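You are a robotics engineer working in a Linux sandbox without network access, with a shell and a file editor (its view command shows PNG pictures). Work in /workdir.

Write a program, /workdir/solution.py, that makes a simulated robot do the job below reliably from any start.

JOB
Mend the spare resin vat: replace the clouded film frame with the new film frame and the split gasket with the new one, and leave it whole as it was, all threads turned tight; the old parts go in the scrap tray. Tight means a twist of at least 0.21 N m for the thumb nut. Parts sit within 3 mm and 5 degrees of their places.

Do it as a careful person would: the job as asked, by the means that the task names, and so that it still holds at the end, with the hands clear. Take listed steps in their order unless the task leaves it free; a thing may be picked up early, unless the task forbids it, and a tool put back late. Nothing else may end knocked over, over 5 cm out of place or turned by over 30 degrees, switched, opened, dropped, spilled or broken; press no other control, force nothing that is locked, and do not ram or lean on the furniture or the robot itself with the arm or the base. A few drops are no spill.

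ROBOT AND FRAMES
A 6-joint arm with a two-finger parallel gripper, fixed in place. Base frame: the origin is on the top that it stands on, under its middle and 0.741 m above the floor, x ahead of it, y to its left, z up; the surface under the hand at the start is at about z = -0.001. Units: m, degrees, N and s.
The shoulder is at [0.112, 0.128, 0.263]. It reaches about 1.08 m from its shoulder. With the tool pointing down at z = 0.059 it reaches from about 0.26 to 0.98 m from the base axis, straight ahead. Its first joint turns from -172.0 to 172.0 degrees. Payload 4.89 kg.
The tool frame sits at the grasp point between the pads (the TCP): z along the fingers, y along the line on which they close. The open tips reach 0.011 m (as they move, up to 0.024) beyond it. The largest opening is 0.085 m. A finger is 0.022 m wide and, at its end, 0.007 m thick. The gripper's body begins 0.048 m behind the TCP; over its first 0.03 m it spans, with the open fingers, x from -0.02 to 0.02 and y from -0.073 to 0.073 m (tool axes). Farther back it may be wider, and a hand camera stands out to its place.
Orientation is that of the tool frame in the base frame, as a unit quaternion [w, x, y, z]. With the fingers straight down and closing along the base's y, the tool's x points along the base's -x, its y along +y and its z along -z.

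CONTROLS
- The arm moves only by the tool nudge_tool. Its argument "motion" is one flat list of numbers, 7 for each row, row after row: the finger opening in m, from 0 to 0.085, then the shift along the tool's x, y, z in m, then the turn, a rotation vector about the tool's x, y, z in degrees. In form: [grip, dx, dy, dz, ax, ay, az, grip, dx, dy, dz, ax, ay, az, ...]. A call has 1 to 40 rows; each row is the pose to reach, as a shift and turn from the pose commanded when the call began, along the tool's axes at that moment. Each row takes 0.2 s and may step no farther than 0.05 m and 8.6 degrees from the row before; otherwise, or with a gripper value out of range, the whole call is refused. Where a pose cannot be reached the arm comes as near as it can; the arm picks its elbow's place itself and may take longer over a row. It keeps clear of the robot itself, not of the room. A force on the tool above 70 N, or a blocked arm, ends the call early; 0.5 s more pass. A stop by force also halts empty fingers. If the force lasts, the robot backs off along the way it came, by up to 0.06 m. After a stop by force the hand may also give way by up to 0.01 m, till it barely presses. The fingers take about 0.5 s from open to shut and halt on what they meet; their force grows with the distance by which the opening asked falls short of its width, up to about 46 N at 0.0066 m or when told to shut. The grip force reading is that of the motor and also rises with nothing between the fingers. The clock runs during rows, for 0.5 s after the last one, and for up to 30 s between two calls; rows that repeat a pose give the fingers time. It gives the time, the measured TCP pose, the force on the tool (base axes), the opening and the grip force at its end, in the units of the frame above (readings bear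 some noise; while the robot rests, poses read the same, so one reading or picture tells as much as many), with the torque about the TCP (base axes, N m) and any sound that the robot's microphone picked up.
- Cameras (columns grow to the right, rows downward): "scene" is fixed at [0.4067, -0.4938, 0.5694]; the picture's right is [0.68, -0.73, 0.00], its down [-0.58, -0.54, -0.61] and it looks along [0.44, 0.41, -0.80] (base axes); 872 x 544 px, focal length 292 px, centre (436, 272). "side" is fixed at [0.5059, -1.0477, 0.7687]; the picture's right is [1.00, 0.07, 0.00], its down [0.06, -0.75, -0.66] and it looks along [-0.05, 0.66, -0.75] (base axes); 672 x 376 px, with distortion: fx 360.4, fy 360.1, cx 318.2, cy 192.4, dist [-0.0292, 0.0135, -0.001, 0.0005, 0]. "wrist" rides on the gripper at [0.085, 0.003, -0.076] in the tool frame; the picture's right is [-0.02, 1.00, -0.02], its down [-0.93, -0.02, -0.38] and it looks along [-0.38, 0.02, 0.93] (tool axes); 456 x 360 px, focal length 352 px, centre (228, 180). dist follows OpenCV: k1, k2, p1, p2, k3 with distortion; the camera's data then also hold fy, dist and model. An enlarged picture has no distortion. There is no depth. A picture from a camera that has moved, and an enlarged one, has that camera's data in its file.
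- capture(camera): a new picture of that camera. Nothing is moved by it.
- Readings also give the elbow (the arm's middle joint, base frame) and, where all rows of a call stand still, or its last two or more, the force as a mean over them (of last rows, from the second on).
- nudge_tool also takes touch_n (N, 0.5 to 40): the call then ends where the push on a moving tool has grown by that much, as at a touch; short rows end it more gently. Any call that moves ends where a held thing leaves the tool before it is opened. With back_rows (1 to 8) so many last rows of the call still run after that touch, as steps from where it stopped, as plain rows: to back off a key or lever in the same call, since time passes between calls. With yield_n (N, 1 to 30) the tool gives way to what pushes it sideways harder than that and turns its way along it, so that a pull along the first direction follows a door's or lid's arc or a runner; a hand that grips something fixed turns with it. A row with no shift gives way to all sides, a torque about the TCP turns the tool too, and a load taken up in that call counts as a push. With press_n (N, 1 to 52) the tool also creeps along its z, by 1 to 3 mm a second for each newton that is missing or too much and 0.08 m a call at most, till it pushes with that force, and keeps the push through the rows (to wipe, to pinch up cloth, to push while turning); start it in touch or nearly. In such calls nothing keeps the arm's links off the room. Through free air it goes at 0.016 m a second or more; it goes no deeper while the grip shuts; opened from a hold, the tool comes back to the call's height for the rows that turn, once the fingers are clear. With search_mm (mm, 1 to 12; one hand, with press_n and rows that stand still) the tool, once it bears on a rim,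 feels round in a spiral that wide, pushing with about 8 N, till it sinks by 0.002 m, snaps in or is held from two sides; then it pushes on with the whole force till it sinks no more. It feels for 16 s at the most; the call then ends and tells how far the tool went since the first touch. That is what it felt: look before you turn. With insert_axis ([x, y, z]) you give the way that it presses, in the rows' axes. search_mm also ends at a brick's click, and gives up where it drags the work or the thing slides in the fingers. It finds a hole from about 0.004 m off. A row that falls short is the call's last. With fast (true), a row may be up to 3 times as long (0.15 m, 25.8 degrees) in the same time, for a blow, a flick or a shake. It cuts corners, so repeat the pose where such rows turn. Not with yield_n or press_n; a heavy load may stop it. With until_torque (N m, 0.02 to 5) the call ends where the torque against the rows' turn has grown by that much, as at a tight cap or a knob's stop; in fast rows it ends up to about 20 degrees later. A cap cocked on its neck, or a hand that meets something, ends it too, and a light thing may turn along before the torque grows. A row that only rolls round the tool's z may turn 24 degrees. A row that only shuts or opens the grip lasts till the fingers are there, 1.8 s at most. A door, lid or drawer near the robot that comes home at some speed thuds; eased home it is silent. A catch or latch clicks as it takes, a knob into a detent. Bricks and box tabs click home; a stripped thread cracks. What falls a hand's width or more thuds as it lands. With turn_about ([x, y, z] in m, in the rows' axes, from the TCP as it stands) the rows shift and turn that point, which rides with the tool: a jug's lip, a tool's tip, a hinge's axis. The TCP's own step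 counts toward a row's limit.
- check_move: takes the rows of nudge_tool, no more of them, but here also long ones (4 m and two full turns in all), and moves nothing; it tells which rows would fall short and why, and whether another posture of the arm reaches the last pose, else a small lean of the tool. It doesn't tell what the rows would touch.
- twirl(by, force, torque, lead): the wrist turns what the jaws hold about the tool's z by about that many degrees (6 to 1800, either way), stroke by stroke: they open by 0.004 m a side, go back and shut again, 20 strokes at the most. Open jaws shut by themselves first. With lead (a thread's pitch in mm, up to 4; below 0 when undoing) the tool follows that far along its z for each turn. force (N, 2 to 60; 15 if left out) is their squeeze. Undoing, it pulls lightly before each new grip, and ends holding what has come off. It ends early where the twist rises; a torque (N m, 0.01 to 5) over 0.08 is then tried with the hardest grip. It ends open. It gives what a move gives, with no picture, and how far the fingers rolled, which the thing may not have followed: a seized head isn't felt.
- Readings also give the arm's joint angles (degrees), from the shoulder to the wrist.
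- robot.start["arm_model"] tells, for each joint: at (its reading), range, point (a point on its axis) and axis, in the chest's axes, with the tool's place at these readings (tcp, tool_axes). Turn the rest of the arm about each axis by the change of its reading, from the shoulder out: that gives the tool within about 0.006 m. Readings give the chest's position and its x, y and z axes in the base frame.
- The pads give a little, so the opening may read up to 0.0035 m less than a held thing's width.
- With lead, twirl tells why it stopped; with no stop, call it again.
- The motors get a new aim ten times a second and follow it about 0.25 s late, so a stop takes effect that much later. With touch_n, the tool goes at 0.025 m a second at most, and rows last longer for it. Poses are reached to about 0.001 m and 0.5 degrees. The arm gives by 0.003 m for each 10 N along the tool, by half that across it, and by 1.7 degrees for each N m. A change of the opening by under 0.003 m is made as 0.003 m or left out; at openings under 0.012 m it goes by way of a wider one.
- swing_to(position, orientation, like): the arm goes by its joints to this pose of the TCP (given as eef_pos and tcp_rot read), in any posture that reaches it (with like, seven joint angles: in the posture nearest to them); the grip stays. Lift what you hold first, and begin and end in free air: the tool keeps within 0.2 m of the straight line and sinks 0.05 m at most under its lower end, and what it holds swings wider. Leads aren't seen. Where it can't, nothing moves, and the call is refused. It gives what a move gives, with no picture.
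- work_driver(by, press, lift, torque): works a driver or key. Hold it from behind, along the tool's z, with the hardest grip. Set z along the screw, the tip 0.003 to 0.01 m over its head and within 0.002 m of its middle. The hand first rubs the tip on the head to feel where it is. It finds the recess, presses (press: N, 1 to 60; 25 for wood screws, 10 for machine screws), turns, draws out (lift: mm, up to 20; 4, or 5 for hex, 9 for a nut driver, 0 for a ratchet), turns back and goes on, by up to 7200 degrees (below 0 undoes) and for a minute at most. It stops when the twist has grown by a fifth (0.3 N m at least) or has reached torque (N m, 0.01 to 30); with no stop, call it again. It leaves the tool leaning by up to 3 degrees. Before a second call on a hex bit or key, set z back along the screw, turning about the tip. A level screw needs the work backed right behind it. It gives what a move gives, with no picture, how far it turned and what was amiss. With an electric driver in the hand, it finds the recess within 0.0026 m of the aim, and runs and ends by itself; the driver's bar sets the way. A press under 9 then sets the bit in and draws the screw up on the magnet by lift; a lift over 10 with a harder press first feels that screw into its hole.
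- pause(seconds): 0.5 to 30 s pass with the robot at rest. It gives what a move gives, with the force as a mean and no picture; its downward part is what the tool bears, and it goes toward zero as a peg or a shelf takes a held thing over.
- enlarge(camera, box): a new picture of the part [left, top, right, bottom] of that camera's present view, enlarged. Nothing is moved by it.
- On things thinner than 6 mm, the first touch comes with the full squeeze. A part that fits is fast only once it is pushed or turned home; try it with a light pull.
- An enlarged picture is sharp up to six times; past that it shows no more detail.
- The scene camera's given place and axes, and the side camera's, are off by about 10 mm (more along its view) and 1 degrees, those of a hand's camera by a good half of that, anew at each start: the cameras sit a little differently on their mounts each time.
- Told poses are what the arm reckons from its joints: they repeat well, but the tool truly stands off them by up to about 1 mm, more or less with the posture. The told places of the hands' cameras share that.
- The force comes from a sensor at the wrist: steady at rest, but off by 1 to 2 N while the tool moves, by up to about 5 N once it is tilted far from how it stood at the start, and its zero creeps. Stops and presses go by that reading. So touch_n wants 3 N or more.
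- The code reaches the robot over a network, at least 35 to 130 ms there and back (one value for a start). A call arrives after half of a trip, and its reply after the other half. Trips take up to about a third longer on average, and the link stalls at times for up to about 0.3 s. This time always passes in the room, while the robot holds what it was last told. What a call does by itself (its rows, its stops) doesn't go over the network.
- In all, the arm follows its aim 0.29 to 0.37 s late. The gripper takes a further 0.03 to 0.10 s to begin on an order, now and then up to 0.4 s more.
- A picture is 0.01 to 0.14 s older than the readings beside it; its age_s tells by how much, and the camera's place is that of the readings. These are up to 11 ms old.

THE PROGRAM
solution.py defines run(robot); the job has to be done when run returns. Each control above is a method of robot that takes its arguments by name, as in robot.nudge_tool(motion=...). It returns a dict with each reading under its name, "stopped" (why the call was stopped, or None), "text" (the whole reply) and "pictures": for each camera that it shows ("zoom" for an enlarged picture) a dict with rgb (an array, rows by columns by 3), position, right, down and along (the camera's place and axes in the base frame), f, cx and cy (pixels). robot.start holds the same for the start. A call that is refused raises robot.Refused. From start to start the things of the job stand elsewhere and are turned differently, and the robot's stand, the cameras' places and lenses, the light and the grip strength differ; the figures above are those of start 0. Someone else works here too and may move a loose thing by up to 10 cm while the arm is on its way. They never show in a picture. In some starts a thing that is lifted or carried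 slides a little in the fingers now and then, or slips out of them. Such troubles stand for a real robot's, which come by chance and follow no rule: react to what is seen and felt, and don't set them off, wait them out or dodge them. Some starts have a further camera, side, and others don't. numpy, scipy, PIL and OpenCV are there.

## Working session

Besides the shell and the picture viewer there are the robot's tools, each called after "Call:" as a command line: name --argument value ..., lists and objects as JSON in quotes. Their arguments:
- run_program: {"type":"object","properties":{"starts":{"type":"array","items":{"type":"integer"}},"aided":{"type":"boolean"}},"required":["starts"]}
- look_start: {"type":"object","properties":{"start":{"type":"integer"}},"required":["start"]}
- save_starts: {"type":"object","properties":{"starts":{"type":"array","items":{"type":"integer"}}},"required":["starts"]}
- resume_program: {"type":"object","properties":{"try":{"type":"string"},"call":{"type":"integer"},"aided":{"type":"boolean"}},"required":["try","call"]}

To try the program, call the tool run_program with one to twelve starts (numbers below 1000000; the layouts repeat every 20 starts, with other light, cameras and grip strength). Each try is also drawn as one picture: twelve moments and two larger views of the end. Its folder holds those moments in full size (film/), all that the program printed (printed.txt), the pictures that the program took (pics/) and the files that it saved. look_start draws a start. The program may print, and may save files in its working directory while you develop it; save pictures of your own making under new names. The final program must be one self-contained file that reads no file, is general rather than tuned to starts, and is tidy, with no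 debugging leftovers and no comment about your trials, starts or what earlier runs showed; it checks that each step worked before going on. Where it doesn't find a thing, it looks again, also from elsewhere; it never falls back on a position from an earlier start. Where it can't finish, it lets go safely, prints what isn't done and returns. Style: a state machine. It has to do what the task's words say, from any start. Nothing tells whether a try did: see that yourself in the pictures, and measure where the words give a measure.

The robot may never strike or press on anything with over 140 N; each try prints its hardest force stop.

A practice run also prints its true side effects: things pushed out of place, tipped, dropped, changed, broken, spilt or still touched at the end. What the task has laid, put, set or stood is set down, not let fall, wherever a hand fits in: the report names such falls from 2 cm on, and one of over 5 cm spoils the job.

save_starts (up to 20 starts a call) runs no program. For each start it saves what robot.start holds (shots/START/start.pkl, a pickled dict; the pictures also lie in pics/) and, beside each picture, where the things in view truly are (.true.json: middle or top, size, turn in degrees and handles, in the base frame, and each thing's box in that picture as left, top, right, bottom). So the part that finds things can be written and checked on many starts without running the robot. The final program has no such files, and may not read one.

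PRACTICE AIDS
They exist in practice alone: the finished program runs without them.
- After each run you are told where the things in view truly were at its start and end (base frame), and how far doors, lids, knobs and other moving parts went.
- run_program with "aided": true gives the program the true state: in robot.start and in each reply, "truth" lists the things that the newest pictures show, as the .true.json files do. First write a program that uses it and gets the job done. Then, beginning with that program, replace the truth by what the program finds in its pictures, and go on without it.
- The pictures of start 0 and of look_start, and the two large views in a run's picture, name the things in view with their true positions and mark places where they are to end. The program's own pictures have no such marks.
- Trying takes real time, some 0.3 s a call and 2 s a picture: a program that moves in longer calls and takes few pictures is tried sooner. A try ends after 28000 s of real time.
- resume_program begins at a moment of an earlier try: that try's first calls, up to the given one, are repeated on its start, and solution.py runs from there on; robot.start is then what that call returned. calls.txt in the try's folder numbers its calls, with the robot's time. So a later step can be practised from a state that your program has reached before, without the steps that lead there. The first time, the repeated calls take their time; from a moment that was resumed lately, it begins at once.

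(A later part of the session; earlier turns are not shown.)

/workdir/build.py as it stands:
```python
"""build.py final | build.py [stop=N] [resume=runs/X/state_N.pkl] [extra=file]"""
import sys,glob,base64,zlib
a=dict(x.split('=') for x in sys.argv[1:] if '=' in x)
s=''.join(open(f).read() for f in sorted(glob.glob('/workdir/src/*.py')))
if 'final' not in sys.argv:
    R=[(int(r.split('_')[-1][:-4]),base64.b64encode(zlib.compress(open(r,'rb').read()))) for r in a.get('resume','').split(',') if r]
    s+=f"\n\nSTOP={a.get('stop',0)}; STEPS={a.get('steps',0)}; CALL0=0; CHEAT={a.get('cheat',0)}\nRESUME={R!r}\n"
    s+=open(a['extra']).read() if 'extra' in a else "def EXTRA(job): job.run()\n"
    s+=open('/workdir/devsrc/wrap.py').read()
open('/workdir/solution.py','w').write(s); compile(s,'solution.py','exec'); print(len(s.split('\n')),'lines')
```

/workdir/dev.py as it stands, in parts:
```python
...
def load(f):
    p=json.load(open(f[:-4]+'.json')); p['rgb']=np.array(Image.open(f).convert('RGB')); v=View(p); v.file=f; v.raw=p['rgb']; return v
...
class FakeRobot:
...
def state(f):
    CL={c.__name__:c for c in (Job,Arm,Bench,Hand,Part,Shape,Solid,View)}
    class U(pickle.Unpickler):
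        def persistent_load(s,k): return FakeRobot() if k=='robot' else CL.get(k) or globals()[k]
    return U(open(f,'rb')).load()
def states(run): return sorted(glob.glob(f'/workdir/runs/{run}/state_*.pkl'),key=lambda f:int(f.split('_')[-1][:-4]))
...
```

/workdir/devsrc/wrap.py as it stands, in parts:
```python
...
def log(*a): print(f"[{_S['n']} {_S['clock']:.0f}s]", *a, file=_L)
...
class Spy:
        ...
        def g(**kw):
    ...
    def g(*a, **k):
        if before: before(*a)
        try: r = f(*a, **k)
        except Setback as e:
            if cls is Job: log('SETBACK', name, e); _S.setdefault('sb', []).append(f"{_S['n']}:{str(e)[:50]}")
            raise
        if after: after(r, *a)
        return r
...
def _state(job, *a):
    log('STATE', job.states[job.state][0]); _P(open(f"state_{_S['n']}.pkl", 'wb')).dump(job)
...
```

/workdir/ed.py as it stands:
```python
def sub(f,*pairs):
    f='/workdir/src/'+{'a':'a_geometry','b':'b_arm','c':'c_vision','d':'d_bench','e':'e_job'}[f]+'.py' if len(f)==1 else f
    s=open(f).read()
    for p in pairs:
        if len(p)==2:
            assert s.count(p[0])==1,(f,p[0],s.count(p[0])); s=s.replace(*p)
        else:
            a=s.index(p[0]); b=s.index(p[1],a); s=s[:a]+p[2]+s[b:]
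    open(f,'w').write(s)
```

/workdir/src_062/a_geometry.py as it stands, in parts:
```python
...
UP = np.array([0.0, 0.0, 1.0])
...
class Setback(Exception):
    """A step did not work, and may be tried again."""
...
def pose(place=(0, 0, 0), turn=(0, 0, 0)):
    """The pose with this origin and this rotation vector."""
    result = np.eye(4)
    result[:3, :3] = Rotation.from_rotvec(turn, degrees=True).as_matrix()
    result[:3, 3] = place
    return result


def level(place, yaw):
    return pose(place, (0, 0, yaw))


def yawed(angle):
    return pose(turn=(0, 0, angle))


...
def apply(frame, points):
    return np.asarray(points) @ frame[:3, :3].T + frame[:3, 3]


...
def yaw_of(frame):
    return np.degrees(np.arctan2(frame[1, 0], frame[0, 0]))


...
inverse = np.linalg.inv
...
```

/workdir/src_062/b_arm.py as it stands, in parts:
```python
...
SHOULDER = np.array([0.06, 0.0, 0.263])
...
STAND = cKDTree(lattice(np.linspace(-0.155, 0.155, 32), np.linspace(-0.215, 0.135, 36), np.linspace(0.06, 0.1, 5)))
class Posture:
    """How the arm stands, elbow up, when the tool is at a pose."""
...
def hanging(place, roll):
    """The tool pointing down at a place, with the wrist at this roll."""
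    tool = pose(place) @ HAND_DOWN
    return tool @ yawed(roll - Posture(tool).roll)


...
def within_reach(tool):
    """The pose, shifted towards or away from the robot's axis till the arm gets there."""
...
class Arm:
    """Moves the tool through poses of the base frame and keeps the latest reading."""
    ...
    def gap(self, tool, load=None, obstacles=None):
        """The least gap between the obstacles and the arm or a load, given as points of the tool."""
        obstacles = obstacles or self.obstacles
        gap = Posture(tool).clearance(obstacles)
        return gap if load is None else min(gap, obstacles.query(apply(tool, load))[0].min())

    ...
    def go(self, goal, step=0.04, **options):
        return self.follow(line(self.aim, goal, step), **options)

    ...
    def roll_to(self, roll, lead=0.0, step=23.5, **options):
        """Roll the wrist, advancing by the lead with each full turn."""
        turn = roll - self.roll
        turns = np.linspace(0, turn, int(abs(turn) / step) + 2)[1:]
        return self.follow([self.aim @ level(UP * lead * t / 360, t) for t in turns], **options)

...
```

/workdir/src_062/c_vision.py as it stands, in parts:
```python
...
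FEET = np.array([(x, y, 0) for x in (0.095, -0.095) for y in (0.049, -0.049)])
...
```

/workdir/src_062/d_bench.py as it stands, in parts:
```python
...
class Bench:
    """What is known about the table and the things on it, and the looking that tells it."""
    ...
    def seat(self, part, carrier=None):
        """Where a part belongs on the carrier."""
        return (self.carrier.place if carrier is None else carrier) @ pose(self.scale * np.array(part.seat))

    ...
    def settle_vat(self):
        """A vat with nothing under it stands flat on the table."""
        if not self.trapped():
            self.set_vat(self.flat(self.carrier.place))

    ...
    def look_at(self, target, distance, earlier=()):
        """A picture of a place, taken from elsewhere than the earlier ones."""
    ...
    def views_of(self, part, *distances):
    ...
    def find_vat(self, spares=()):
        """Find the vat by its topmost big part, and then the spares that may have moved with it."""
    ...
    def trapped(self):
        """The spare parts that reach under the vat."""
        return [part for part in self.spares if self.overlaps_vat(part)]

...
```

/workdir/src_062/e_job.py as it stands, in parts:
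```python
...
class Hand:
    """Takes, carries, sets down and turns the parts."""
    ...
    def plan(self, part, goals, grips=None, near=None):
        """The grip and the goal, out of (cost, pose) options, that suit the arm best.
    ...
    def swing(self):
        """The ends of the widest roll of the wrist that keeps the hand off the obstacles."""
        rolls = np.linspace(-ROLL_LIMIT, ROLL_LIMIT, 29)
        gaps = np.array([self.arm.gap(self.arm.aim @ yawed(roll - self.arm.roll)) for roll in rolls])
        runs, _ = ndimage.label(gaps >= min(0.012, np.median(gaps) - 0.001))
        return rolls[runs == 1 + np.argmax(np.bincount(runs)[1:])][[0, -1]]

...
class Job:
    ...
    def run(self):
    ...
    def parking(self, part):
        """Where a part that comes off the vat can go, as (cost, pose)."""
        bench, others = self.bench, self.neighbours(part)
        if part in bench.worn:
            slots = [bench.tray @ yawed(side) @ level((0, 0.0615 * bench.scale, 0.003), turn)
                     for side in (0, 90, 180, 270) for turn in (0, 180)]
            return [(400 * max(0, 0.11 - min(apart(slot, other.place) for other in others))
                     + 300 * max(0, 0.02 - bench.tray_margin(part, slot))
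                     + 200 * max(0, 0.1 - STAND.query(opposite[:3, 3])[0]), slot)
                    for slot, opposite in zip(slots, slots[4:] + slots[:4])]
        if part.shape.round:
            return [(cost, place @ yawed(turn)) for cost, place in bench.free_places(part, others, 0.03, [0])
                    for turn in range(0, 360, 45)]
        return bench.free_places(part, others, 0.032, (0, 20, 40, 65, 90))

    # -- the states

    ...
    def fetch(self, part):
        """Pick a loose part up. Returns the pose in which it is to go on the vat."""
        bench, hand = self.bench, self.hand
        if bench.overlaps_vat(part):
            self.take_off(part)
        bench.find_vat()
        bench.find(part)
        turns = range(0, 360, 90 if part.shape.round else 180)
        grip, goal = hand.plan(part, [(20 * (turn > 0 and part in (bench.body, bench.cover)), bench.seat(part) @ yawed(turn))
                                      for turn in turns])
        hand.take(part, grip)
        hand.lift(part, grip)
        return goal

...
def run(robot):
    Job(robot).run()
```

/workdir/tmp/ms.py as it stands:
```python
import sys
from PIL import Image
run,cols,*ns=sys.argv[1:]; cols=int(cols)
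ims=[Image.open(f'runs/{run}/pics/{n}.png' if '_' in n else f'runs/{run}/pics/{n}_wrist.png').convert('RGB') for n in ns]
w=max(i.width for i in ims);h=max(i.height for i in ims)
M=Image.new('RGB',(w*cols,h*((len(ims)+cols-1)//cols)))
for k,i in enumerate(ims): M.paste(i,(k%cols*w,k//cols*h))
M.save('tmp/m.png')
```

```bash
cd /workdir && for r in runs/063*; do echo $r; grep -h "REL" $r/log.txt | cut -d' ' -f4- | tr -d ' ' | cut -c1-120; done
```

```text
runs/063_start107
start20[-52.0,50.0]45.041[0.343,-0.841,0.034]([2.0,-1.1,0.7],0.01)
3[-51.0,51.0]46.041[0.346,-0.832,0.034]([0.3,2.1,-2.4],0.17)
7[-51.0,55.0]33.041[0.336,-0.799,0.034]([1.1,7.3,7.6],0.24)
11[-51.0,55.0]32.041[0.337,-0.788,0.034]([0.2,0.8,5.6],0.57)
15[-51.0,57.0]33.041[0.34,-0.782,0.034]([0.6,0.4,5.3],0.51)
19[-51.0,55.0]32.041[0.343,-0.773,0.034]([1.0,1.6,5.6],0.63)
end[-51.0,55.0]32.021[0.345,-0.772,0.031]([0.6,-0.6,-0.9],-0.01)
dragged[-50.0,54.0]31.021[0.122,-0.653,0.031]([0.9,-0.3,-0.9],-0.01)
runs/063_start127
start0[-52.0,50.0]45.041[0.343,-0.841,0.034]([2.3,-1.9,0.4],-0.01)
3[-51.0,51.0]46.041[0.343,-0.832,0.034]([-0.3,2.3,0.8],0.15)
7[-51.0,54.0]33.041[0.331,-0.798,0.034]([0.6,6.1,6.8],0.25)
11[-50.0,56.0]33.041[0.329,-0.788,0.034]([-0.4,2.6,13.0],0.45)
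15[-50.0,56.0]33.041[0.329,-0.781,0.034]([0.2,-1.5,7.6],0.62)
19[-51.0,56.0]32.041[0.329,-0.772,0.034]([-0.4,0.6,7.4],0.52)
end[-50.0,55.0]32.021[0.331,-0.771,0.031]([-0.6,-0.3,-0.5],0.01)
dragged[-51.0,54.0]31.021[0.125,-0.653,0.031]([-0.3,0.3,-0.4],-0.04)
runs/063_start27
start45[-50.0,50.0]46.041[0.344,-0.841,0.034]([0.9,-0.6,0.5],0.11)
3[-51.0,50.0]46.041[0.349,-0.835,0.034]([0.5,2.6,-0.7],0.11)
7[-50.0,55.0]34.041[0.343,-0.805,0.034]([0.2,10.5,16.6],0.18)
11[-51.0,56.0]33.041[0.346,-0.796,0.034]([0.9,-0.4,9.9],0.43)
15[-50.0,56.0]33.041[0.352,-0.79,0.034]([2.4,-1.9,6.0],0.57)
19[-50.0,56.0]33.041[0.358,-0.785,0.034]([1.3,-1.0,6.1],0.47)
end[-51.0,55.0]32.021[0.36,-0.784,0.031]([0.0,-0.2,-0.3],0.0)
dragged[-51.0,54.0]31.021[0.156,-0.652,0.031]([0.6,-0.2,0.4],-0.01)
runs/063_start7
start20[-52.0,50.0]45.041[0.343,-0.841,0.034]([0.2,-0.6,1.4],0.01)
3[-50.0,50.0]46.041[0.346,-0.832,0.034]([-0.3,6.4,5.5],0.17)
7[-51.0,55.0]33.041[0.336,-0.799,0.034]([0.5,9.5,12.7],0.23)
11[-52.0,55.0]32.041[0.337,-0.789,0.034]([0.1,0.9,9.2],0.5)
15[-50.0,56.0]33.041[0.34,-0.782,0.034]([-0.6,0.6,6.9],0.65)
19[-50.0,56.0]33.041[0.343,-0.774,0.034]([-0.4,-1.4,7.0],0.51)
end[-51.0,55.0]32.021[0.344,-0.774,0.031]([-0.3,0.3,-0.4],0.0)
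dragged[-51.0,54.0]31.021[0.128,-0.648,0.031]([-0.5,0.2,-1.0],0.0)
```

```bash
cd /workdir; for r in 028_start7 031_start7; do echo $r; grep -h "STATE\|SETBACK" runs/$r/log.txt | cut -c1-110 | head -24; done; ls runs/032_start7/pics/*.png | head -3; cat tmp/x8.py | head -30
```

```text
028_start7
[0 0s] STATE look the bench over
[69 65s] STATE take the cover off
[89 98s] STATE stand the vat free
[89 98s] SETBACK free_vat the vat is out of reach
[91 101s] STATE stand the vat free
[91 101s] SETBACK free_vat the vat is out of reach
[93 103s] STATE stand the vat free
[93 103s] SETBACK free_vat the vat is out of reach
[95 105s] STATE stand the vat free
[95 105s] SETBACK free_vat the vat is out of reach
[97 107s] STATE stand the vat free
[97 107s] SETBACK free_vat the vat is out of reach
031_start7
[0 0s] STATE look the bench over
[68 61s] STATE take the cover off
    log('STATE', job.states[job.state][0]); _P(open(f"state_{_S['n']}.pkl", 'wb')).dump(job)
runs/032_start7/pics/191_wrist.png
runs/032_start7/pics/199_wrist.png
runs/032_start7/pics/200_scene.png
def EXTRA(job):
    job.states=job.states[:1]; job.run()
    b,arm=job.bench,job.arm
    b.find(b.cover); b.find_vat()
    fr=b.new_frame
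    feet=apply(b.carrier.place,b.scale*FEET)
    foot=feet[np.argmin(b.room_from([fr],feet))]
    log('foot',foot,_T.get('vat carrier'),_T.get('new film frame'))
    tgt=pose((foot[0],foot[1],b.table+.008))
    n=0
    for yaw in range(0,360,30):
        for lean in (55,45,35):
            tool=yawed(yaw_of(b.carrier.place)+yaw)@HAND_DOWN@pose(turn=(0,lean,0))
            tool=b.aimed(tool,tgt,.24)
            tool=raised(tool,max(0,b.table+.075-tool[2,3]))
            pts=apply(tool,HAND_BALLS[:,:3])
            if b.room_from([b.carrier],pts).min()<.05 or arm.strain(tool)>2: continue
            up=raised(arm.aim,max(0,.2-arm.aim[2,3]))
            arm.go(within_reach(up))
            hi=within_reach(raised(tool,.2-tool[2,3]))
            way=arm.route(hi,further=[tool])
            if not way: continue
            arm.follow(way); arm.go(tool)
            v=b.picture(); u,w=v.project(tgt[:3,3])
            r=job.robot.enlarge(camera='wrist',box=[int(max(0,u-75)),int(max(0,w-35)),int(min(456,u+75)),int(min(360,w+35))])
            cv2.imwrite(f'z{n}_{yaw}_{lean}.png',np.asarray(r['pictures']['zoom']['rgb'])[...,::-1]); n+=1
            break
```

```bash
cd /workdir && python3 tmp/ms.py 032_start7 3 199 203 207 && grep -v "fit\|spot" runs/032_start7/log.txt | tail -16 | cut -c1-220
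```

```text
[73 200s]     . n 1  [0.2217, -0.7797, 0.0275] j6 -0.2 F [-0.82, 1.78, 1.08] T [-0.15, 0.09, 0.18] w 0.0043  
[75 201s]     . n 3  [0.2218, -0.7798, 0.028] j6 -0.2 F [-1.53, 2.61, 0.57] T [-0.07, 0.08, 0.25] w 0.0043  
[79 202s]     . n 3  [0.2265, -0.7795, 0.0389] j6 2.0 F [2.3, 2.8, -3.2] T [0.0, 0.22, 0.36] w 0.0047  
[83 204s]     . n 3  [0.2284, -0.7809, 0.0487] j6 3.9 F [-1.7, 2.2, -1.5] T [-0.2, -0.47, 0.17] w 0.0047  
[87 206s]     . n 3  [0.2367, -0.7802, 0.06] j6 6.5 F [0.2, 1.9, -0.2] T [-0.27, 0.0, 0.12] w 0.0 stopped in row 3: the held thing left the tool; the commanded pose is  
[87 206s] Traceback (most recent call last):
  File "solution.py", line 1509, in run
    EXTRA(job)
    ~~~~~^^^^^
  File "solution.py", line 1423, in EXTRA
    a.follow(way); show(t); last=t
    ~~~~~~~~^^^^^
  File "solution.py", line 268, in follow
    raise Setback(stopped)
<run_path>.Setback: stopped in row 3: the held thing left the tool; the commanded pose is now the measured one
```

View /workdir/tmp/m.png

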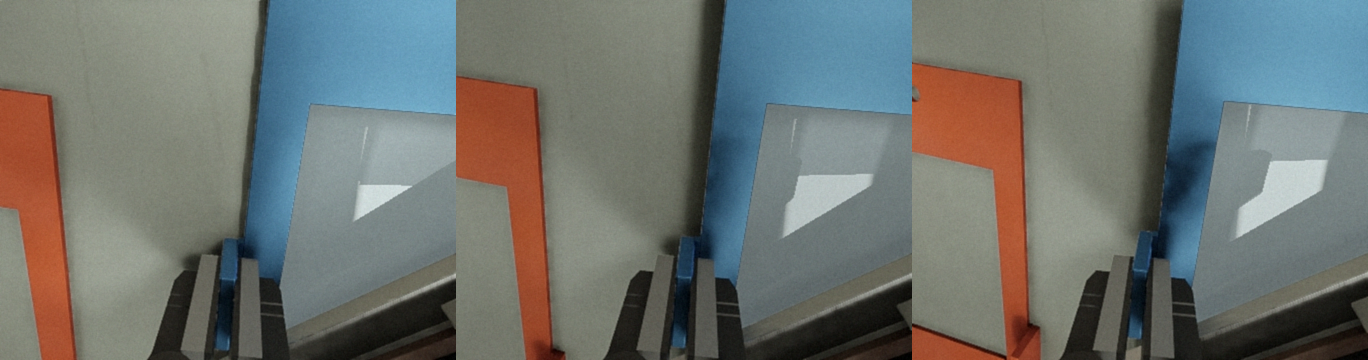

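```bash
cd /workdir && cat > tmp/x19.py <<'E'
def EXTRA(job):
    b,arm,h=job.bench,job.arm,job.hand
    s=job.states; job.states=s[:2]+s[3:8]; job.run()
    job.states=s; job.state=8; _state(job)
    b.find_vat(b.trapped()); job.robot.capture(camera='scene')
    for name in ('new film frame','new gasket'):
        c,t=_T['vat carrier'][0],_T[name][0]
        rel=apply(inverse(level(t['centre'],t['yaw']))@level(c['centre'],c['yaw']),b.scale*FEET)[:,:2]*1000/b.scale
        log('REL',name,[r.round(0).tolist() for r in rel if abs(r[0])<115 and abs(r[1])<70],t['yaw']-c['yaw'],c['tilt'],t['tilt'],t['foot_top_z'],c['foot_top_z'])
E
python3 build.py extra=tmp/x19.py
```

```text
1621 lines
```

Call:
run_program --starts '[7,4]' --aided true

```text
start 7: the program ran to its end; ended at 357 s after 267 calls; force stops 0; side effects: spare vat base on the floor; spare vat old film on the floor; spare vat old gasket on the floor; spare vat film on the floor; spare vat tub on the floor; picture: runs/064_start7/film.png
truly, at the start (base frame, m): vat carrier middle [0.344, -0.841, 0.034], turned 43.0 degrees; new film frame middle [0.293, -0.821, 0.009], turned 89.0 degrees; new gasket middle [0.113, -0.826, 0.008], turned 90.0 degrees; vat body middle [0.344, -0.84, 0.038], turned 43.0 degrees; dust cover middle [0.343, -0.84, 0.061], turned 43.0 degrees; thumb nut middle [0.279, -0.9, 0.061], turned -114.0 degrees; thumb nut middle [0.405, -0.781, 0.065], turned 47.0 degrees; clouded film frame middle [0.346, -0.841, 0.028], turned 43.0 degrees; split gasket middle [0.345, -0.841, 0.03], turned 43.0 degrees; scrap tray top [0.237, -0.434, 0.002], turned -104.0 degrees; scrap tray middle [0.237, -0.434, 0.014], turned -104.0 degrees
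truly, at the end (base frame, m): vat carrier middle [0.607, -0.773, -0.712], turned 117.0 degrees; new film frame middle [0.573, -0.818, -0.731], turned 163.0 degrees; new gasket middle [0.113, -0.826, 0.008], turned 90.0 degrees; vat body middle [0.606, -0.772, -0.701], turned 117.0 degrees; dust cover middle [0.372, -0.212, 0.01], turned 83.0 degrees; thumb nut middle [0.647, -0.849, -0.675], turned -39.0 degrees; thumb nut middle [0.567, -0.695, -0.678], turned 122.0 degrees; clouded film frame middle [0.607, -0.772, -0.712], turned 117.0 degrees; split gasket middle [0.606, -0.772, -0.71], turned 117.0 degrees; scrap tray top [0.237, -0.434, 0.002], turned -104.0 degrees
Stopped: the vat body is not to be seen. Not done: take the first nut off, take the second nut off, take the body off, scrap the split gasket, scrap the clouded frame.
find_vat(b.trapped()); job.robot.capture(camera='scene')
    ~~~~~~~~~~^^^^^^^^^^^^^
  File "solution.py", line 906, in find_vat
    self.find(top)
    ~~~~~~~~~^^^^^
  File "solution.py", line 1567, in g
    try: r = f(*a, **k)
             ~^^^^^^^^^
  File "solution.py", line 893, in find
    raise Setback(f"the {part.name} is not to be seen")
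<run_path>.Setback: the vat body is not to be seen

['125:stopped in row 14: the held thing left the tool; t', '154:the vat body is not to be seen', '183:the vat body is not to be seen', '212:the vat body is not to be seen', '241:the vat body is not to be seen']

start 4: the program ran to its end; ended at 539 s after 373 calls; force stops 0; side effects: none; picture: runs/064_start4/film.png
truly, at the start (base frame, m): vat carrier middle [0.189, -0.613, 0.02], turned -34.0 degrees; new film frame middle [0.065, -0.463, 0.002], turned -66.0 degrees; new gasket middle [0.202, -0.402, 0.001], turned -66.0 degrees; vat body middle [0.189, -0.613, 0.023], turned -34.0 degrees; dust cover middle [0.19, -0.613, 0.046], turned -34.0 degrees; thumb nut middle [0.116, -0.564, 0.048], turned -132.0 degrees; thumb nut middle [0.263, -0.663, 0.049], turned 47.0 degrees; clouded film frame middle [0.189, -0.613, 0.011], turned -34.0 degrees; split gasket middle [0.189, -0.613, 0.014], turned -34.0 degrees; scrap tray top [0.2, -0.878, -0.006], turned -92.0 degrees; leaflet middle [0.543, -0.676, 0.122], turned -92.0 degrees
truly, at the end (base frame, m): vat carrier middle [0.189, -0.613, 0.02], turned -34.0 degrees; new film frame middle [0.064, -0.464, 0.002], turned -66.0 degrees; new gasket middle [0.202, -0.402, 0.001], turned -66.0 degrees; vat body middle [0.343, -0.368, 0.006], turned -54.0 degrees; dust cover middle [0.419, -0.238, 0.003], turned -34.0 degrees; thumb nut middle [0.278, -0.527, -0.001], turned 179.0 degrees; thumb nut middle [0.333, -0.662, -0.001], turned 15.0 degrees; clouded film frame middle [0.14, -0.878, 0.005], turned 88.0 degrees; split gasket middle [0.263, -0.882, 0.005], turned 88.0 degrees; scrap tray top [0.2, -0.878, -0.006],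 turned -92.0 degrees
The vat is mended.
```

```bash
cd /workdir && for r in runs/064*; do echo $r; grep -h "REL\|SETBACK" $r/log.txt | cut -c1-150; ls $r/state*|tr '\n' ' '; done
```

```text
runs/064_start4
[373 539s] REL new film frame [[82.0, 45.0]] -32.0 0 1 [-0.01, 0.013] [-0.01, 0.05]
[373 539s] REL new gasket [] -32.0 0 0 [-0.01, 0.011] [-0.01, 0.05]
runs/064_start4/state_0.pkl runs/064_start4/state_180.pkl runs/064_start4/state_258.pkl runs/064_start4/state_286.pkl runs/064_start4/state_323.pkl runs/064_start4/state_358.pkl runs/064_start4/state_70.pkl runs/064_start4/state_96.pkl runs/064_start7
[125 148s] SETBACK take_off stopped in row 14: the held thing left the tool; the commanded pose is now the measured one
[154 190s] SETBACK take_off the vat body is not to be seen
[183 233s] SETBACK take_off the vat body is not to be seen
[212 277s] SETBACK take_off the vat body is not to be seen
[241 319s] SETBACK take_off the vat body is not to be seen
runs/064_start7/state_0.pkl runs/064_start7/state_127.pkl runs/064_start7/state_156.pkl runs/064_start7/state_185.pkl runs/064_start7/state_214.pkl runs/064_start7/state_243.pkl runs/064_start7/state_68.pkl runs/064_start7/state_92.pkl 
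```

```bash
cd /workdir
cat > tmp/slips.py <<'E'
import glob,re,collections
C=collections.Counter(); N=0
for f in sorted(glob.glob('runs/0[2-6]*/log.txt')):
    L=open(f).read().split('\n')
    if len(L)<600: continue
    N+=1; state=''
    for i,l in enumerate(L):
        if 'STATE' in l: state=l.split('STATE ')[1]
        if 'SETBACK' in l and ('left the tool' in l or 'slipped' in l):
            C[state]+=1
            if 'nut' in state:
                nxt=[x for x in L[i:] if 'found thumb' in x or 'SETBACK' in x][1:3]
                print(f[5:-8],state,L[i-1][:75],[x[:80] for x in nxt])
print(N,dict(C))
E
python3 tmp/slips.py
```

```text
033_start43 tighten the first nut [515 753s]     . n 21 {'touch_n': 7} [0.469, -0.0364, 0.0587] j6 -4.8 F [-0 ['[531 774s]  found thumb nut (469.2,-39.0,-2.8 y160.8 t0.0) ', '[538 783s] SETBACK screw_on the fingers did not get the thumb nut']
041_start127 take the first nut off [474 656s]     . n 15  [0.3245, -0.7759, 0.095] j6 -168.6 F [-1.2, 0.9, 0.7 ['[502 687s] SETBACK take_off the vat body is not to be seen', '[531 723s] SETBACK take_off the vat body is not to be seen']
047_start154 tighten the second nut [730 1075s]     . n 22  [0.6175, 0.2245, 0.1029] j6 60.9 F [-0.3, 0.3, 0.5] ['[756 1106s] SETBACK recover the thumb nut is not to be seen', '[789 1146s] SETBACK screw_on the thumb nut is not to be seen']
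105 {'scrap the split gasket': 1, 'fit the new gasket': 8, 'take the body off': 3, 'fit the new frame': 9, 'stand the vat free': 3, 'tighten the first nut': 1, 'free the new parts': 3, 'fit the cover': 2, 'fit the body': 1, 'take the first nut off': 1, 'tighten the second nut': 1, 'take the cover off': 1, 'put the vat back': 1}
```

```bash
cd /workdir && cat tmp/pert.py; cat dev.py | head -40; cat tmp/lay.py | head -30
```

```text
from dev import *
import multiprocessing as mp
FakeRobot.check_move=lambda s,motion:{}
P=lambda p:(*(p[:2,3]*1000).round().astype(int).tolist(),round(yaw_of(p)))
def one(r):
    rng=np.random.default_rng(1); out=[]; n=0
    seen=set()
    for f in states(r):
        j=state(f); b=j.bench; h=j.hand
        name,act,*a=j.states[j.state]
        if act.__name__ not in('put_on','screw_on') or j.state in seen: continue
        seen.add(j.state); part=a[0]; p0=part.place; h.held=None
        for k in range(16):
            a=k*np.pi/8+rng.uniform(0,.7); part.place=pose(rng.uniform(.07,.1)*np.array([np.cos(a),np.sin(a),0]))@p0
            if b.room([o for o in b.parts if o is not part],apply(part.place,b.scale*part.shape.points[None])).min()<=0 and STAND.query(part.place[:3,3])[0]>.15: continue
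            if b.room_from([o for o in b.parts if o is not part],apply(part.place,b.scale*part.shape.points)).min()<=0: continue
            n+=1
            try:
                g,goal=h.plan(part,[(0,b.seat(part)@yawed(t)) for t in range(0,360,90 if part.shape.round else 180)])
                gap=j.arm.gap(part.place@g)
                if gap<.005: out.append(f"   tight {part.name} {P(p0)}->{P(part.place)} gap {gap:.3f}")
            except Setback: out.append(f"   NOWAY {part.name} {P(p0)}->{P(part.place)}")
    return f"{r} {n} tested"+''.join('\n'+o for o in out)
R={}
for d in sorted(glob.glob('runs/03[34]_*')+glob.glob('runs/046_*')):
    r=os.path.basename(d)
    if len(states(r))>=12 and 'mended' in open(d+'/printed.txt').read(): R[int(r.split('start')[1])%20]=r
with mp.Pool(8) as p:
    for o in p.imap(one,[R[k] for k in sorted(R)]): print(o,flush=True)
import json,glob,os,sys,pickle,time
exec(''.join(open(f).read() for f in sorted(glob.glob('/workdir/src/*.py'))))
from PIL import Image
np.set_printoptions(suppress=True,precision=4,linewidth=200)
def load(f):
    p=json.load(open(f[:-4]+'.json')); p['rgb']=np.array(Image.open(f).convert('RGB')); v=View(p); v.file=f; v.raw=p['rgb']; return v
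def layout(n):
    T={}
    for d in glob.glob('/workdir/shots/*'):
        if int(d.split('/')[-1])%20!=n%20: continue
        for f in glob.glob(d+'/pics/*.true.json'):
            for t in json.load(open(f))['things']:
                if 'centre' in t or t['name'] not in T: T[t['name']]=t
                if t['name']=='thumb nut': T.setdefault('nuts',set()).add(tuple(t['centre']))
    return T
def draw(v,items,k=3,crop=True):
    im=cv2.resize(v.raw,None,fx=k,fy=k,interpolation=cv2.INTER_CUBIC); allp=[]
    for shape,s,fr in items:
        pts=shape.edges(apply(inverse(fr),v.frame[:3,3])/s)[0]
        for p in v.project(apply(fr,s*pts)):
            q=(p+.5)*k-.5; cv2.circle(im,tuple(int(round(x)) for x in q),1,(0,255,0),-1); allp.append(q)
    if crop and allp:
        a=np.maximum(np.min(allp,0)-20,0).astype(int); b=(np.max(allp,0)+20).astype(int); im=im[a[1]:b[1],a[0]:b[0]]
    return im
def sheet(ims,cols,out='/workdir/tmp/m.png'):
    w=max(i.shape[1] for i in ims); h=max(i.shape[0] for i in ims); M=np.zeros((h*((len(ims)+cols-1)//cols),w*cols,3),np.uint8)
    for k,i in enumerate(ims): M[k//cols*h:k//cols*h+i.shape[0],k%cols*w:k%cols*w+i.shape[1]]=i if i.ndim==3 else i[...,None]
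    Image.fromarray(M).save(out)
def hide_fingers(v):
    # nominal mount, for offline use
    M=np.eye(4); M[:3]=np.array([[-0.02,1,-0.02],[-0.93,-0.02,-0.38],[-0.38,0.02,0.93],[0.085,0.003,-0.076]]).T
    tool=v.frame@inverse(M)
    for sd in(1,-1): v.hide(apply(tool,list(itertools.product((-.03,.022),(sd*.033,sd*.09),(-.03,.018)))))
    return v
def sides(shape,s,f,vs,reach=4):
    "median outward residual in mm for each straight run of the outline"
    D={}
    for v in vs:
        pts,edges,across,_=match_edges(shape,s,f,v,v.frame,reach)
        idx=cKDTree(shape.points).query(pts)[1]; nr=shape.normals[idx]
import json,glob,numpy as np,cv2
def layout(n):
    T={}
    for d in glob.glob('shots/*'):
        if int(d.split('/')[1])%20!=n%20: continue
        for f in glob.glob(d+'/pics/*.true.json'):
            for t in json.load(open(f))['things']:
                if 'centre' in t or t['name'] not in T: T[t['name']]=t
    return T
def hd(y): return np.array([np.cos(np.radians(y)),np.sin(np.radians(y)),0])
def links(p,z=np.array([0,0,-1.])):
    W=p-.242*z; j1=np.arctan2(W[1],W[0]-.06)-np.arcsin(.134/np.hypot(W[1],W[0]-.06)); a=np.array([-np.sin(j1),np.cos(j1),0]); n=np.cross(a,z); n/=np.linalg.norm(n)
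    P5=W+.1*n; P4=P5-.127*a; S=np.array([.06,0,.263]); D=np.linalg.norm(P4-S); e=(P4-S)/D; x=(.425**2-.392**2+D*D)/(2*D); E=S+e*x+np.cross(e,a)*np.sqrt(max(0,.425**2-x*x))
    return [S,E,P4,P5,W,p-.06*z],D,np.degrees(j1)
if __name__=='__main__':
  ims=[]
  for n in range(20):
    T=layout(n); im=np.full((400,400,3),255,np.uint8); c=np.array(T['vat carrier']['centre'])
    P=lambda p:(int(200+(p[0]-c[0])*380),int(200-(p[1]-c[1])*380))
    s=T['new gasket']['size'][0]/.203
    def rect(c,y,a,b,col): cv2.polylines(im,[np.array([P(np.array(c)+hd(y)*a*i/2+hd(y+90)*b*j/2) for i,j in((1,1),(1,-1),(-1,-1),(-1,1))])],True,col,1,cv2.LINE_AA)
    out=[]
    L=T.get('leaflet')
    if L:
        rect(L['centre'],L['yaw'],*L['size'][:2],(0,0,0)); sz=L['size']
        pts=np.array([np.array(L['centre'])+hd(L['yaw'])*i*sz[0]+hd(L['yaw']+90)*(-sz[1]/2+j*sz[2]*.47)+[0,0,(j-.5)*sz[2]] for i in np.linspace(-.5,.5,30) for j in np.linspace(0,1,20)])
    for k,col,off in(('new film frame',(255,0,0),0),('new gasket',(0,128,255),.039)):
        t=T[k]; rect(t['centre'],t['yaw'],.203*s,.105*s,col)
        for sg in(1,-1):
            g=np.array(t['centre'])+sg*s*(hd(t['yaw'])*off+hd(t['yaw']+90)*.056); rect(g,t['yaw'],.028,.005,col); g[2]+=.021
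```

```bash
cd /workdir && PYTHONPATH=. python3 - <<'E'
from ed import sub
sub('e',("""        turns = range(0, 360, 90 if part.shape.round else 180)
        grip, goal = hand.plan(part, [(20 * (turn > 0 and part in (bench.body, bench.cover)), bench.seat(part) @ yawed(turn))
                                      for turn in turns])
""","""        if part.shape.round:
            turns = [(0, turn) for turn in (0, 90, 180, 270)]
        else:
            turns = [(0, 0), (20 if part in (bench.body, bench.cover) else 2, 180)]
        grip, goal = hand.plan(part, [(cost, bench.seat(part) @ yawed(turn)) for cost, turn in turns])
"""))
E
grep -n "def state\|def states\|class FakeRobot" -A6 dev.py | head -30
cat > tmp/synth.py <<'E'
"""whole job, kinematics only, with the robot moved against the saved scenes"""
import dev
from dev import *
import multiprocessing as mp, io, contextlib
G=dev.__dict__; S0=SHOULDER.copy(); ST0=STAND.data.copy(); W={}
P=lambda p:(*((p[:2,3]-SHOULDER[:2]+S0[:2])*1000).round().astype(int).tolist(),round(yaw_of(p)))
def ok(t):
    p=Posture(t); return .146<p.stretch<.812 and p.ahead>.05 and abs(p.roll)<172
def note(k,v):
    if v<W['min'].get(k,(9,))[0]: W['min'][k]=(round(float(v),3),W['job'].states[W['job'].state][0])
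def follow(s,poses,**o):
    h=W['job'].hand; load=h.load(h.held,h.grip) if h.held else None
    for t in poses[::-2]:
        if not ok(t): raise Setback('fell short')
        note('gap',s.gap(t,load))
    s.aim=poses[-1]; return False
def check_move(s,motion):
    a=W['job'].arm; m=np.reshape(motion,(-1,7))
    return {'would fall short':not all(ok(a.aim@pose(r[1:4],r[4:])) for r in m)}
class V:
    def __init__(s,f): s.frame=f
    def hide(s,p): pass
FakeRobot.check_move=check_move; FakeRobot.Refused=KeyError
Arm.follow=follow; Arm.pose=property(lambda s:s.aim); Arm.roll=property(lambda s:Posture(s.aim).roll); Arm.width=property(lambda s:W['w'])
Arm.feel=lambda s,g,f,near=0:s.go(g); Arm.force=lambda s,t=0:np.zeros(3)
_take=Hand.take
def take(s,part,*a): W['w']=s.bench.scale*part.thickness; _take(s,part,*a)
Hand.take=take; Hand.lower=lambda s,g,f=0:0*s.arm.go(g@s.grip); Hand.on_thread=lambda s:True; Hand.ease=lambda s,p:None
def turn(s,nut): lo,hi=s.swing(); note('swing',(hi-lo)/1000); s.arm.roll_to(hi); s.arm.roll_to(lo)
Hand.unscrew=Hand.screw_down=turn
Bench.picture=lambda s:V(s.arm.aim@s.mount); Bench.hide=lambda *a:None
def find(s,p):
    near=.22 if p.shape.round else .28
    for v in s.views_of(p,near,near):
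        q=apply(inverse(v.frame),p.place[:3,3]); note('view',min(.64-abs(q[0]/q[2]),.51-abs(q[1]/q[2])))
    if p is s.body and p in s.stack: s.settle_vat()
Bench.find=find; Bench.find_tray=lambda s:s.look_at(s.tray@yawed(90),.48); Bench.check_room=lambda s,p:s.look_at(p,.42)
R={}
for d in sorted(glob.glob('runs/049_*')+glob.glob('runs/050_*')+glob.glob('runs/062_*')):
    r=os.path.basename(d)
    if len(states(r))>=3: R[int(r.split('start')[1])%20]=r
def things(b): return np.array([p[:3,3] for p in (b.carrier.place,b.new_frame.place,b.new_gasket.place,b.tray)])*(1,1,0)
T=[things(state(states(r)[1]).bench) for r in R.values()]
far=np.linalg.norm(T,axis=2); near=cKDTree(ST0*(1,1,0)).query(T)[0]
def setup(k,seed):
    rng=np.random.default_rng([k,seed]); j=state(states(R[k])[1]); b=j.bench; t=things(b)
    while True:
        M=level((*rng.uniform(-.13,.13,2),0),rng.uniform(-50,50)) if seed else np.eye(4)
        st=apply(M,ST0); d=np.linalg.norm(t-M[:3,3],axis=1)
        if d.max()<=far.max() and d.min()>=far.min() and cKDTree(st*(1,1,0)).query(t)[0].min()>=near.min() and (not len(b.leaflet) or cKDTree(st).query(b.leaflet)[0].min()>.05): break
    SHOULDER[:]=apply(M,S0); G['STAND']=cKDTree(st); j.arm.obstacles=cKDTree(np.vstack([st,b.leaflet]))
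    j.arm.aim=within_reach(hanging(b.cover.place[:3,3]+.3*UP,0)); j.arm.reading['contact_force']=[0,0,0]; j.ATTEMPTS=2
    W.update(job=j,min={},w=.085,desc=f"vat{P(b.carrier.place)} r{(np.linalg.norm(t-SHOULDER*(1,1,0),axis=1)*100).round().astype(int)} s{(cKDTree(st*(1,1,0)).query(t)[0]*100).round().astype(int)}"); return j
def one(a):
    j=setup(*a); o=io.StringIO()
    with contextlib.redirect_stdout(o): j.run()
    m=W['min']; bad={k:v for k,v in m.items() if v[0]<{'gap':0,'swing':.1,'view':.02}[k]}
    good='mended' in o.getvalue()
    return good, f"{a} {W['desc']} {'' if good else o.getvalue().split(',')[0][9:]} {bad or ''}" if bad or not good else ''
if __name__=='__main__':
    print(far.min(0).round(2),far.max(0).round(2),near.min(0).round(2))
    jobs=eval(sys.argv[1]); n=0
    with mp.Pool(2) as p:
        for good,o in p.imap(one,jobs):
            n+=good
            if o: print(o.strip(),flush=True)
    print(n,'of',len(jobs))
E
time PYTHONPATH=. timeout 550 ./py tmp/synth.py "[(k,0) for k in sorted(R)]"
```

```text
48:class FakeRobot:
49-    class Refused(Exception): pass
50:def state(f):
51-    CL={c.__name__:c for c in (Job,Arm,Bench,Hand,Part,Shape,Solid,View)}
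52-    class U(pickle.Unpickler):
53-        def persistent_load(s,k): return FakeRobot() if k=='robot' else CL.get(k) or globals()[k]
54-    return U(open(f,'rb')).load()
55:def states(run): return sorted(glob.glob(f'/workdir/runs/{run}/state_*.pkl'),key=lambda f:int(f.split('_')[-1][:-4]))
56-def wrists(run,E=None):
57-    vs=[hide_fingers(load(f)) for f in sorted(glob.glob(f'/workdir/runs/{run}/pics/*wrist.png'),key=lambda f:int(os.path.basename(f).split('_')[0]))[1:]]
58-    if E is not None:
59-        for v in vs: v.frame=v.frame@E
60-    return vs
61-def case(f):Traceback (most recent call last):
  File "/workdir/tmp/synth.py", line 2, in <module>
    import dev
  File "/workdir/dev.py", line 2, in <module>
    exec(''.join(open(f).read() for f in sorted(glob.glob('/workdir/src/*.py'))))
    ~~~~^^^^^^^^^^^^^^^^^^^^^^^^^^^^^^^^^^^^^^^^^^^^^^^^^^^^^^^^^^^^^^^^^^^^^^^^^
  File "<string>", line 10, in <module>
ModuleNotFoundError: No module named 'cv2'

real	0m0.071s
user	0m0.054s
sys	0m0.015s
```

```bash
cd /workdir && cat py; time timeout 550 ./py tmp/synth.py "[(k,0) for k in sorted(R)]"
```

```text
#!/bin/bash
PYTHONPATH=$PYTHONPATH:/workdir exec python3 "$@"
[0.33 0.32 0.34 0.33] [0.91 0.99 0.95 0.9 ] [0.17 0.09 0.15 0.07]
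20 of 20
real	2m51.215s
user	5m27.205s
sys	0m0.496s
```

```bash
cd /workdir && OMP_NUM_THREADS=1 ./py tmp/synth.py "[(k,s) for s in range(1,9) for k in sorted(R)]" > tmp/synth1.txt 2>&1; cat tmp/synth1.txt
```

```text
Still running in the background as job /tmp/bash_jobs.1000/37e7bc90d84a (pid 15263).
```

```bash
cd /workdir && cut -c1-230 tmp/synth1.txt
```

```text
[0.33 0.32 0.34 0.33] [0.91 0.99 0.95 0.9 ] [0.17 0.09 0.15 0.07]
(15, 1) vat(451, -829, 94) r[92 93 92 59] s[70 71 66 37] there is no way to move the dust cover. Not done: take the cover off
(7, 2) vat(419, -866, 44) r[94 90 86 52] s[67 63 57 29] there is no way to move the vat body. Not done: stand the vat free
(7, 3) vat(228, -912, 44) r[93 90 90 51] s[70 67 67 28] there is no way to move the vat body. Not done: stand the vat free
(13, 4) vat(261, -693, 119) r[72 94 93 38] s[43 66 63 16]  {'gap': (-0.013, 'fit the new gasket')}
(7, 6) vat(359, -897, 44) r[95 91 89 52] s[70 66 60 30] there is no way to move the vat body. Not done: stand the vat free
(9, 6) vat(717, 118, 154) r[67 77 75 29] s[52 64 64 16]  {'gap': (-0.002, 'take the body off')}
(13, 6) vat(160, -784, 119) r[ 79 101 102  42] s[49 71 71 14]  {'gap': (-0.028, 'fit the new gasket')}
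(13, 7) vat(242, -756, 119) r[ 78 100  99  42] s[52 74 71 21] there is no way to move the new frame. Not done: fit the new frame
(13, 8) vat(284, -755, 119) r[ 79 101 100  44] s[53 75 72 23] there is no way to move the new frame. Not done: fit the new frame
(18, 8) vat(220, -697, 120) r[ 72  99 100  40] s[49 76 73 19] there is no way to move the new frame. Not done: fit the new frame
153 of 160
```

```bash
cd /workdir && PYTHONPATH=. python3 - <<'E'
from ed import sub
sub('e',("(0, 12, -12, 24, 32))","(0, 12, -12, 24, 32, 42))"))
E
OMP_NUM_THREADS=1 ./py tmp/synth.py "[(15,1),(7,2),(7,3),(13,4),(7,6),(13,6),(13,7),(13,8),(18,8)]" | cut -c1-200; grep -h " plan " runs/062*/log.txt runs/050*/log.txt | grep -o "plan [a-z ]* grip.* t[1-9][0-9].0) goal" | sed 's/grip.* t/t/' | sort | uniq -c
```

```text
[0.33 0.32 0.34 0.33] [0.91 0.99 0.95 0.9 ] [0.17 0.09 0.15 0.07]
(15, 1) vat(451, -829, 94) r[92 93 92 59] s[70 71 66 37] there is no way to move the dust cover. Not done: take the cover off
(7, 2) vat(419, -866, 44) r[94 90 86 52] s[67 63 57 29] there is no way to move the vat body. Not done: stand the vat free
(13, 4) vat(261, -693, 119) r[72 94 93 38] s[43 66 63 16]  {'gap': (-0.013, 'fit the new gasket')}
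(7, 6) vat(359, -897, 44) r[95 91 89 52] s[70 66 60 30] there is no way to move the vat body. Not done: stand the vat free
(13, 7) vat(242, -756, 119) r[ 78 100  99  42] s[52 74 71 21] there is no way to move the new frame. Not done: fit the new frame
(13, 8) vat(284, -755, 119) r[ 79 101 100  44] s[53 75 72 23] there is no way to move the new frame. Not done: fit the new frame
(18, 8) vat(220, -697, 120) r[ 72  99 100  40] s[49 76 73 19] there is no way to move the new frame. Not done: fit the new frame
3 of 9
      6 plan clouded frame t12.0) goal
      1 plan clouded frame t32.0) goal
      2 plan dust cover t12.0) goal
      2 plan dust cover t32.0) goal
      3 plan new frame t12.0) goal
      3 plan new gasket t12.0) goal
      5 plan split gasket t12.0) goal
      1 plan split gasket t24.0) goal
      1 plan vat body t12.0) goal
```

```bash
cd /workdir && cat > tmp/x20.py <<'E'
_grips=Hand.grips
Hand.grips=lambda s,p,holds=None:[(-6 if c>4 else c,g) for c,g in _grips(s,p,holds)]
def EXTRA(job): job.run()
E
python3 build.py extra=tmp/x20.py
```

```text
1617 lines
```

Call:
run_program --starts '[3,36]' --aided true

```text
start 3: the program ran to its end; ended at 1297 s after 841 calls; force stops 0; side effects: none; picture: runs/065_start3/film.png
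truly, at the start (base frame, m): vat carrier middle [0.518, 0.028, 0.03], turned 10.0 degrees; new film frame middle [0.372, 0.051, 0.009], turned 3.0 degrees; new gasket middle [0.363, 0.201, 0.009], turned 3.0 degrees; vat body middle [0.518, 0.028, 0.032], turned 10.0 degrees; dust cover middle [0.518, 0.028, 0.056], turned 10.0 degrees; thumb nut middle [0.428, 0.013, 0.06], turned 167.0 degrees; thumb nut middle [0.608, 0.044, 0.059], turned -29.0 degrees; clouded film frame middle [0.518, 0.028, 0.02], turned 10.0 degrees; split gasket middle [0.518, 0.028, 0.023], turned 10.0 degrees; scrap tray top [0.879, 0.179, 0.002], turned 4.0 degrees; leaflet middle [0.431, 0.396, 0.138], turned -2.0 degrees
truly, at the end (base frame, m): vat carrier middle [0.52, 0.027, 0.029], turned 10.0 degrees; new film frame middle [0.521, 0.027, 0.019], turned 10.0 degrees; new gasket middle [0.519, 0.027, 0.022], turned 10.0 degrees; vat body middle [0.519, 0.028, 0.031], turned 10.0 degrees; dust cover middle [0.518, 0.029, 0.055], turned 10.0 degrees; thumb nut middle [0.43, 0.011, 0.057], turned -6.0 degrees; thumb nut middle [0.609, 0.043, 0.057], turned 128.0 degrees; clouded film frame middle [0.875, 0.241, 0.012], turned 4.0 degrees; split gasket middle [0.884, 0.116, 0.012], turned -176.0 degrees; scrap tray top [0.879, 0.179, 0.002], turned 4.0 degrees; scrap tray middle [0.879, 0.179, 0.012], turned 4.0 degrees
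The vat is mended.
['531:stopped in row 7: the held thing left the tool; th']

start 36: the program ran to its end; ended at 1158 s after 923 calls; force stops 0; side effects: none; picture: runs/065_start36/film.png
truly, at the start (base frame, m): vat carrier middle [0.11, 0.731, 0.031], turned -121.0 degrees; new film frame middle [0.262, 0.953, 0.01], turned -133.0 degrees; new gasket middle [0.372, 0.851, 0.01], turned -133.0 degrees; vat body middle [0.11, 0.731, 0.034], turned -121.0 degrees; dust cover middle [0.11, 0.731, 0.059], turned -121.0 degrees; thumb nut middle [0.16, 0.812, 0.062], turned -142.0 degrees; thumb nut middle [0.061, 0.649, 0.061], turned -121.0 degrees; clouded film frame middle [0.11, 0.731, 0.021], turned -121.0 degrees; split gasket middle [0.11, 0.731, 0.024], turned -121.0 degrees; scrap tray top [0.002, 0.372, 0.003], turned -127.0 degrees; scrap tray middle [0.002, 0.372, 0.014], turned -127.0 degrees
truly, at the end (base frame, m): vat carrier middle [0.11, 0.73, 0.031], turned -121.0 degrees; new film frame middle [0.109, 0.729, 0.021], turned -121.0 degrees; new gasket middle [0.11, 0.731, 0.024], turned -121.0 degrees; vat body middle [0.11, 0.73, 0.033], turned -121.0 degrees; dust cover middle [0.11, 0.729, 0.059], turned -121.0 degrees; thumb nut middle [0.159, 0.811, 0.061], turned -98.0 degrees; thumb nut middle [0.061, 0.648, 0.061], turned 41.0 degrees; clouded film frame middle [0.056, 0.332, 0.014], turned 53.0 degrees; split gasket middle [-0.05, 0.411, 0.014], turned -127.0 degrees; scrap tray top [0.002, 0.372, 0.003], turned -127.0 degrees; scrap tray middle [0.002, 0.372, 0.014], turned -127.0 degrees
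The vat is mended.
```

```bash
cd /workdir && for r in runs/065*; do echo $r; grep -h " plan \|lowered\|SETBACK" $r/log.txt | grep -v nut | sed 's/grip ([^ ]* [^ ]* //; s/goal.*//; s/^[^]]*]//' | tr -d '\n' | tr -s ' '; echo; done
```

```text
runs/065_start3
 plan dust cover t42.0) lowered dust cover 9.7 plan vat body t42.0) plan vat body t42.0) lowered vat body -0.1 plan split gasket t42.0) lowered split gasket 0.5 plan clouded frame t0.0) lowered clouded frame 6.8 plan new frame t42.0) lowered new frame 0.7 plan new gasket t42.0) lowered new gasket 9.6 plan vat body t42.0) SETBACK put_on stopped in row 7: the held thing left the tool; the commanded pose is now the measured one plan vat body t42.0) lowered vat body 0.3 plan vat body t42.0) plan dust cover t42.0) lowered dust cover 0.2
runs/065_start36
 plan dust cover t42.0) lowered dust cover -0.1 plan vat body t42.0) lowered vat body -0.4 plan split gasket t42.0) lowered split gasket 1.2 plan clouded frame t42.0) lowered clouded frame 0.4 plan new frame t42.0) lowered new frame 0.9 plan new gasket t42.0) lowered new gasket 11.5 plan vat body t42.0) lowered vat body 0.4 plan dust cover t42.0) lowered dust cover 3.5 lowered dust cover -0.1
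```

```bash
cd /workdir; for p in "new gasket" "new frame" "split gasket" "clouded frame" "vat body" "dust cover"; do echo -n "$p: "; grep -h "lowered $p" runs/04[679]*/log.txt runs/050*/log.txt runs/062*/log.txt | awk '{printf "%d\n",$NF+.5}' | sort -n | uniq -c | awk '{printf "%s:%s ",$2,$1}'; echo; done; grep -h "SETBACK" runs/04[679]*/log.txt runs/050*/log.txt runs/062*/log.txt | sed 's/^[^]]*] SETBACK//; s/stopped in row [0-9]*://' | cut -c1-70 | sort | uniq -c | sort -rn
```

```text
new gasket: 0:28 1:18 3:2 5:1 8:1 9:2 11:1 12:1 13:2 24:2 25:2 26:3 27:2 28:2 29:1 30:3 31:1 39:1 43:1 46:2 49:1 64:1 
new frame: 0:15 1:32 4:1 5:2 6:1 8:2 26:1 32:2 33:2 34:2 38:1 49:1 52:1 54:1 
split gasket: 0:18 1:32 10:1 11:2 12:1 15:1 16:1 28:1 55:1 59:1 
clouded frame: 0:24 1:24 2:1 3:2 5:1 7:1 15:1 31:1 32:2 33:3 34:1 
vat body: -1:1 0:78 1:22 3:3 4:1 6:1 11:1 20:1 22:1 27:1 29:1 30:1 41:1 43:2 
dust cover: -3:1 -1:5 0:91 1:9 2:1 3:3 4:10 5:1 6:1 23:1 24:1 
      8  screw_on the thumb nut is not to be seen
      7  put_on  the held thing left the tool; the commanded pose is now the m
      5  recover something is in the way of the new gasket
      5  recover something is in the way of the clouded frame
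      5  put_on there is no way to move the dust cover
      5  free_vat the new frame is not to be seen
      4  put_on there is no way to move the new frame
      4  free_vat the new frame is stuck under the vat
      3  screw_on the fingers did not get the thumb nut
      3  put_on the fingers did not get the dust cover
      2  take_off something is in the way of the dust cover
      2  recover something is in the way of the split gasket
      2  put_on the new gasket does not go into its seat
      2  put_on the fingers did not get the new frame
      2  free_vat the new gasket is stuck under the vat
      2  free_vat  the held thing left the tool; the commanded pose is now the
      1  take_off the arm fell short
      1  take_off  the held thing left the tool; the commanded pose is now the
      1  screw_on the thumb nut is held fast
      1  screw_on  the held thing left the tool; the commanded pose is now the
      1  scrap something is in the way of the split gasket
      1  scrap something is in the way of the clouded frame
      1  return_vat  the held thing left the tool; the commanded pose is now t
      1  recover the thumb nut is not to be seen
      1  put_on the new gasket is held fast
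      1  put_on the fingers did not get the new gasket
      1  put_on the dust cover does not go into its seat
```

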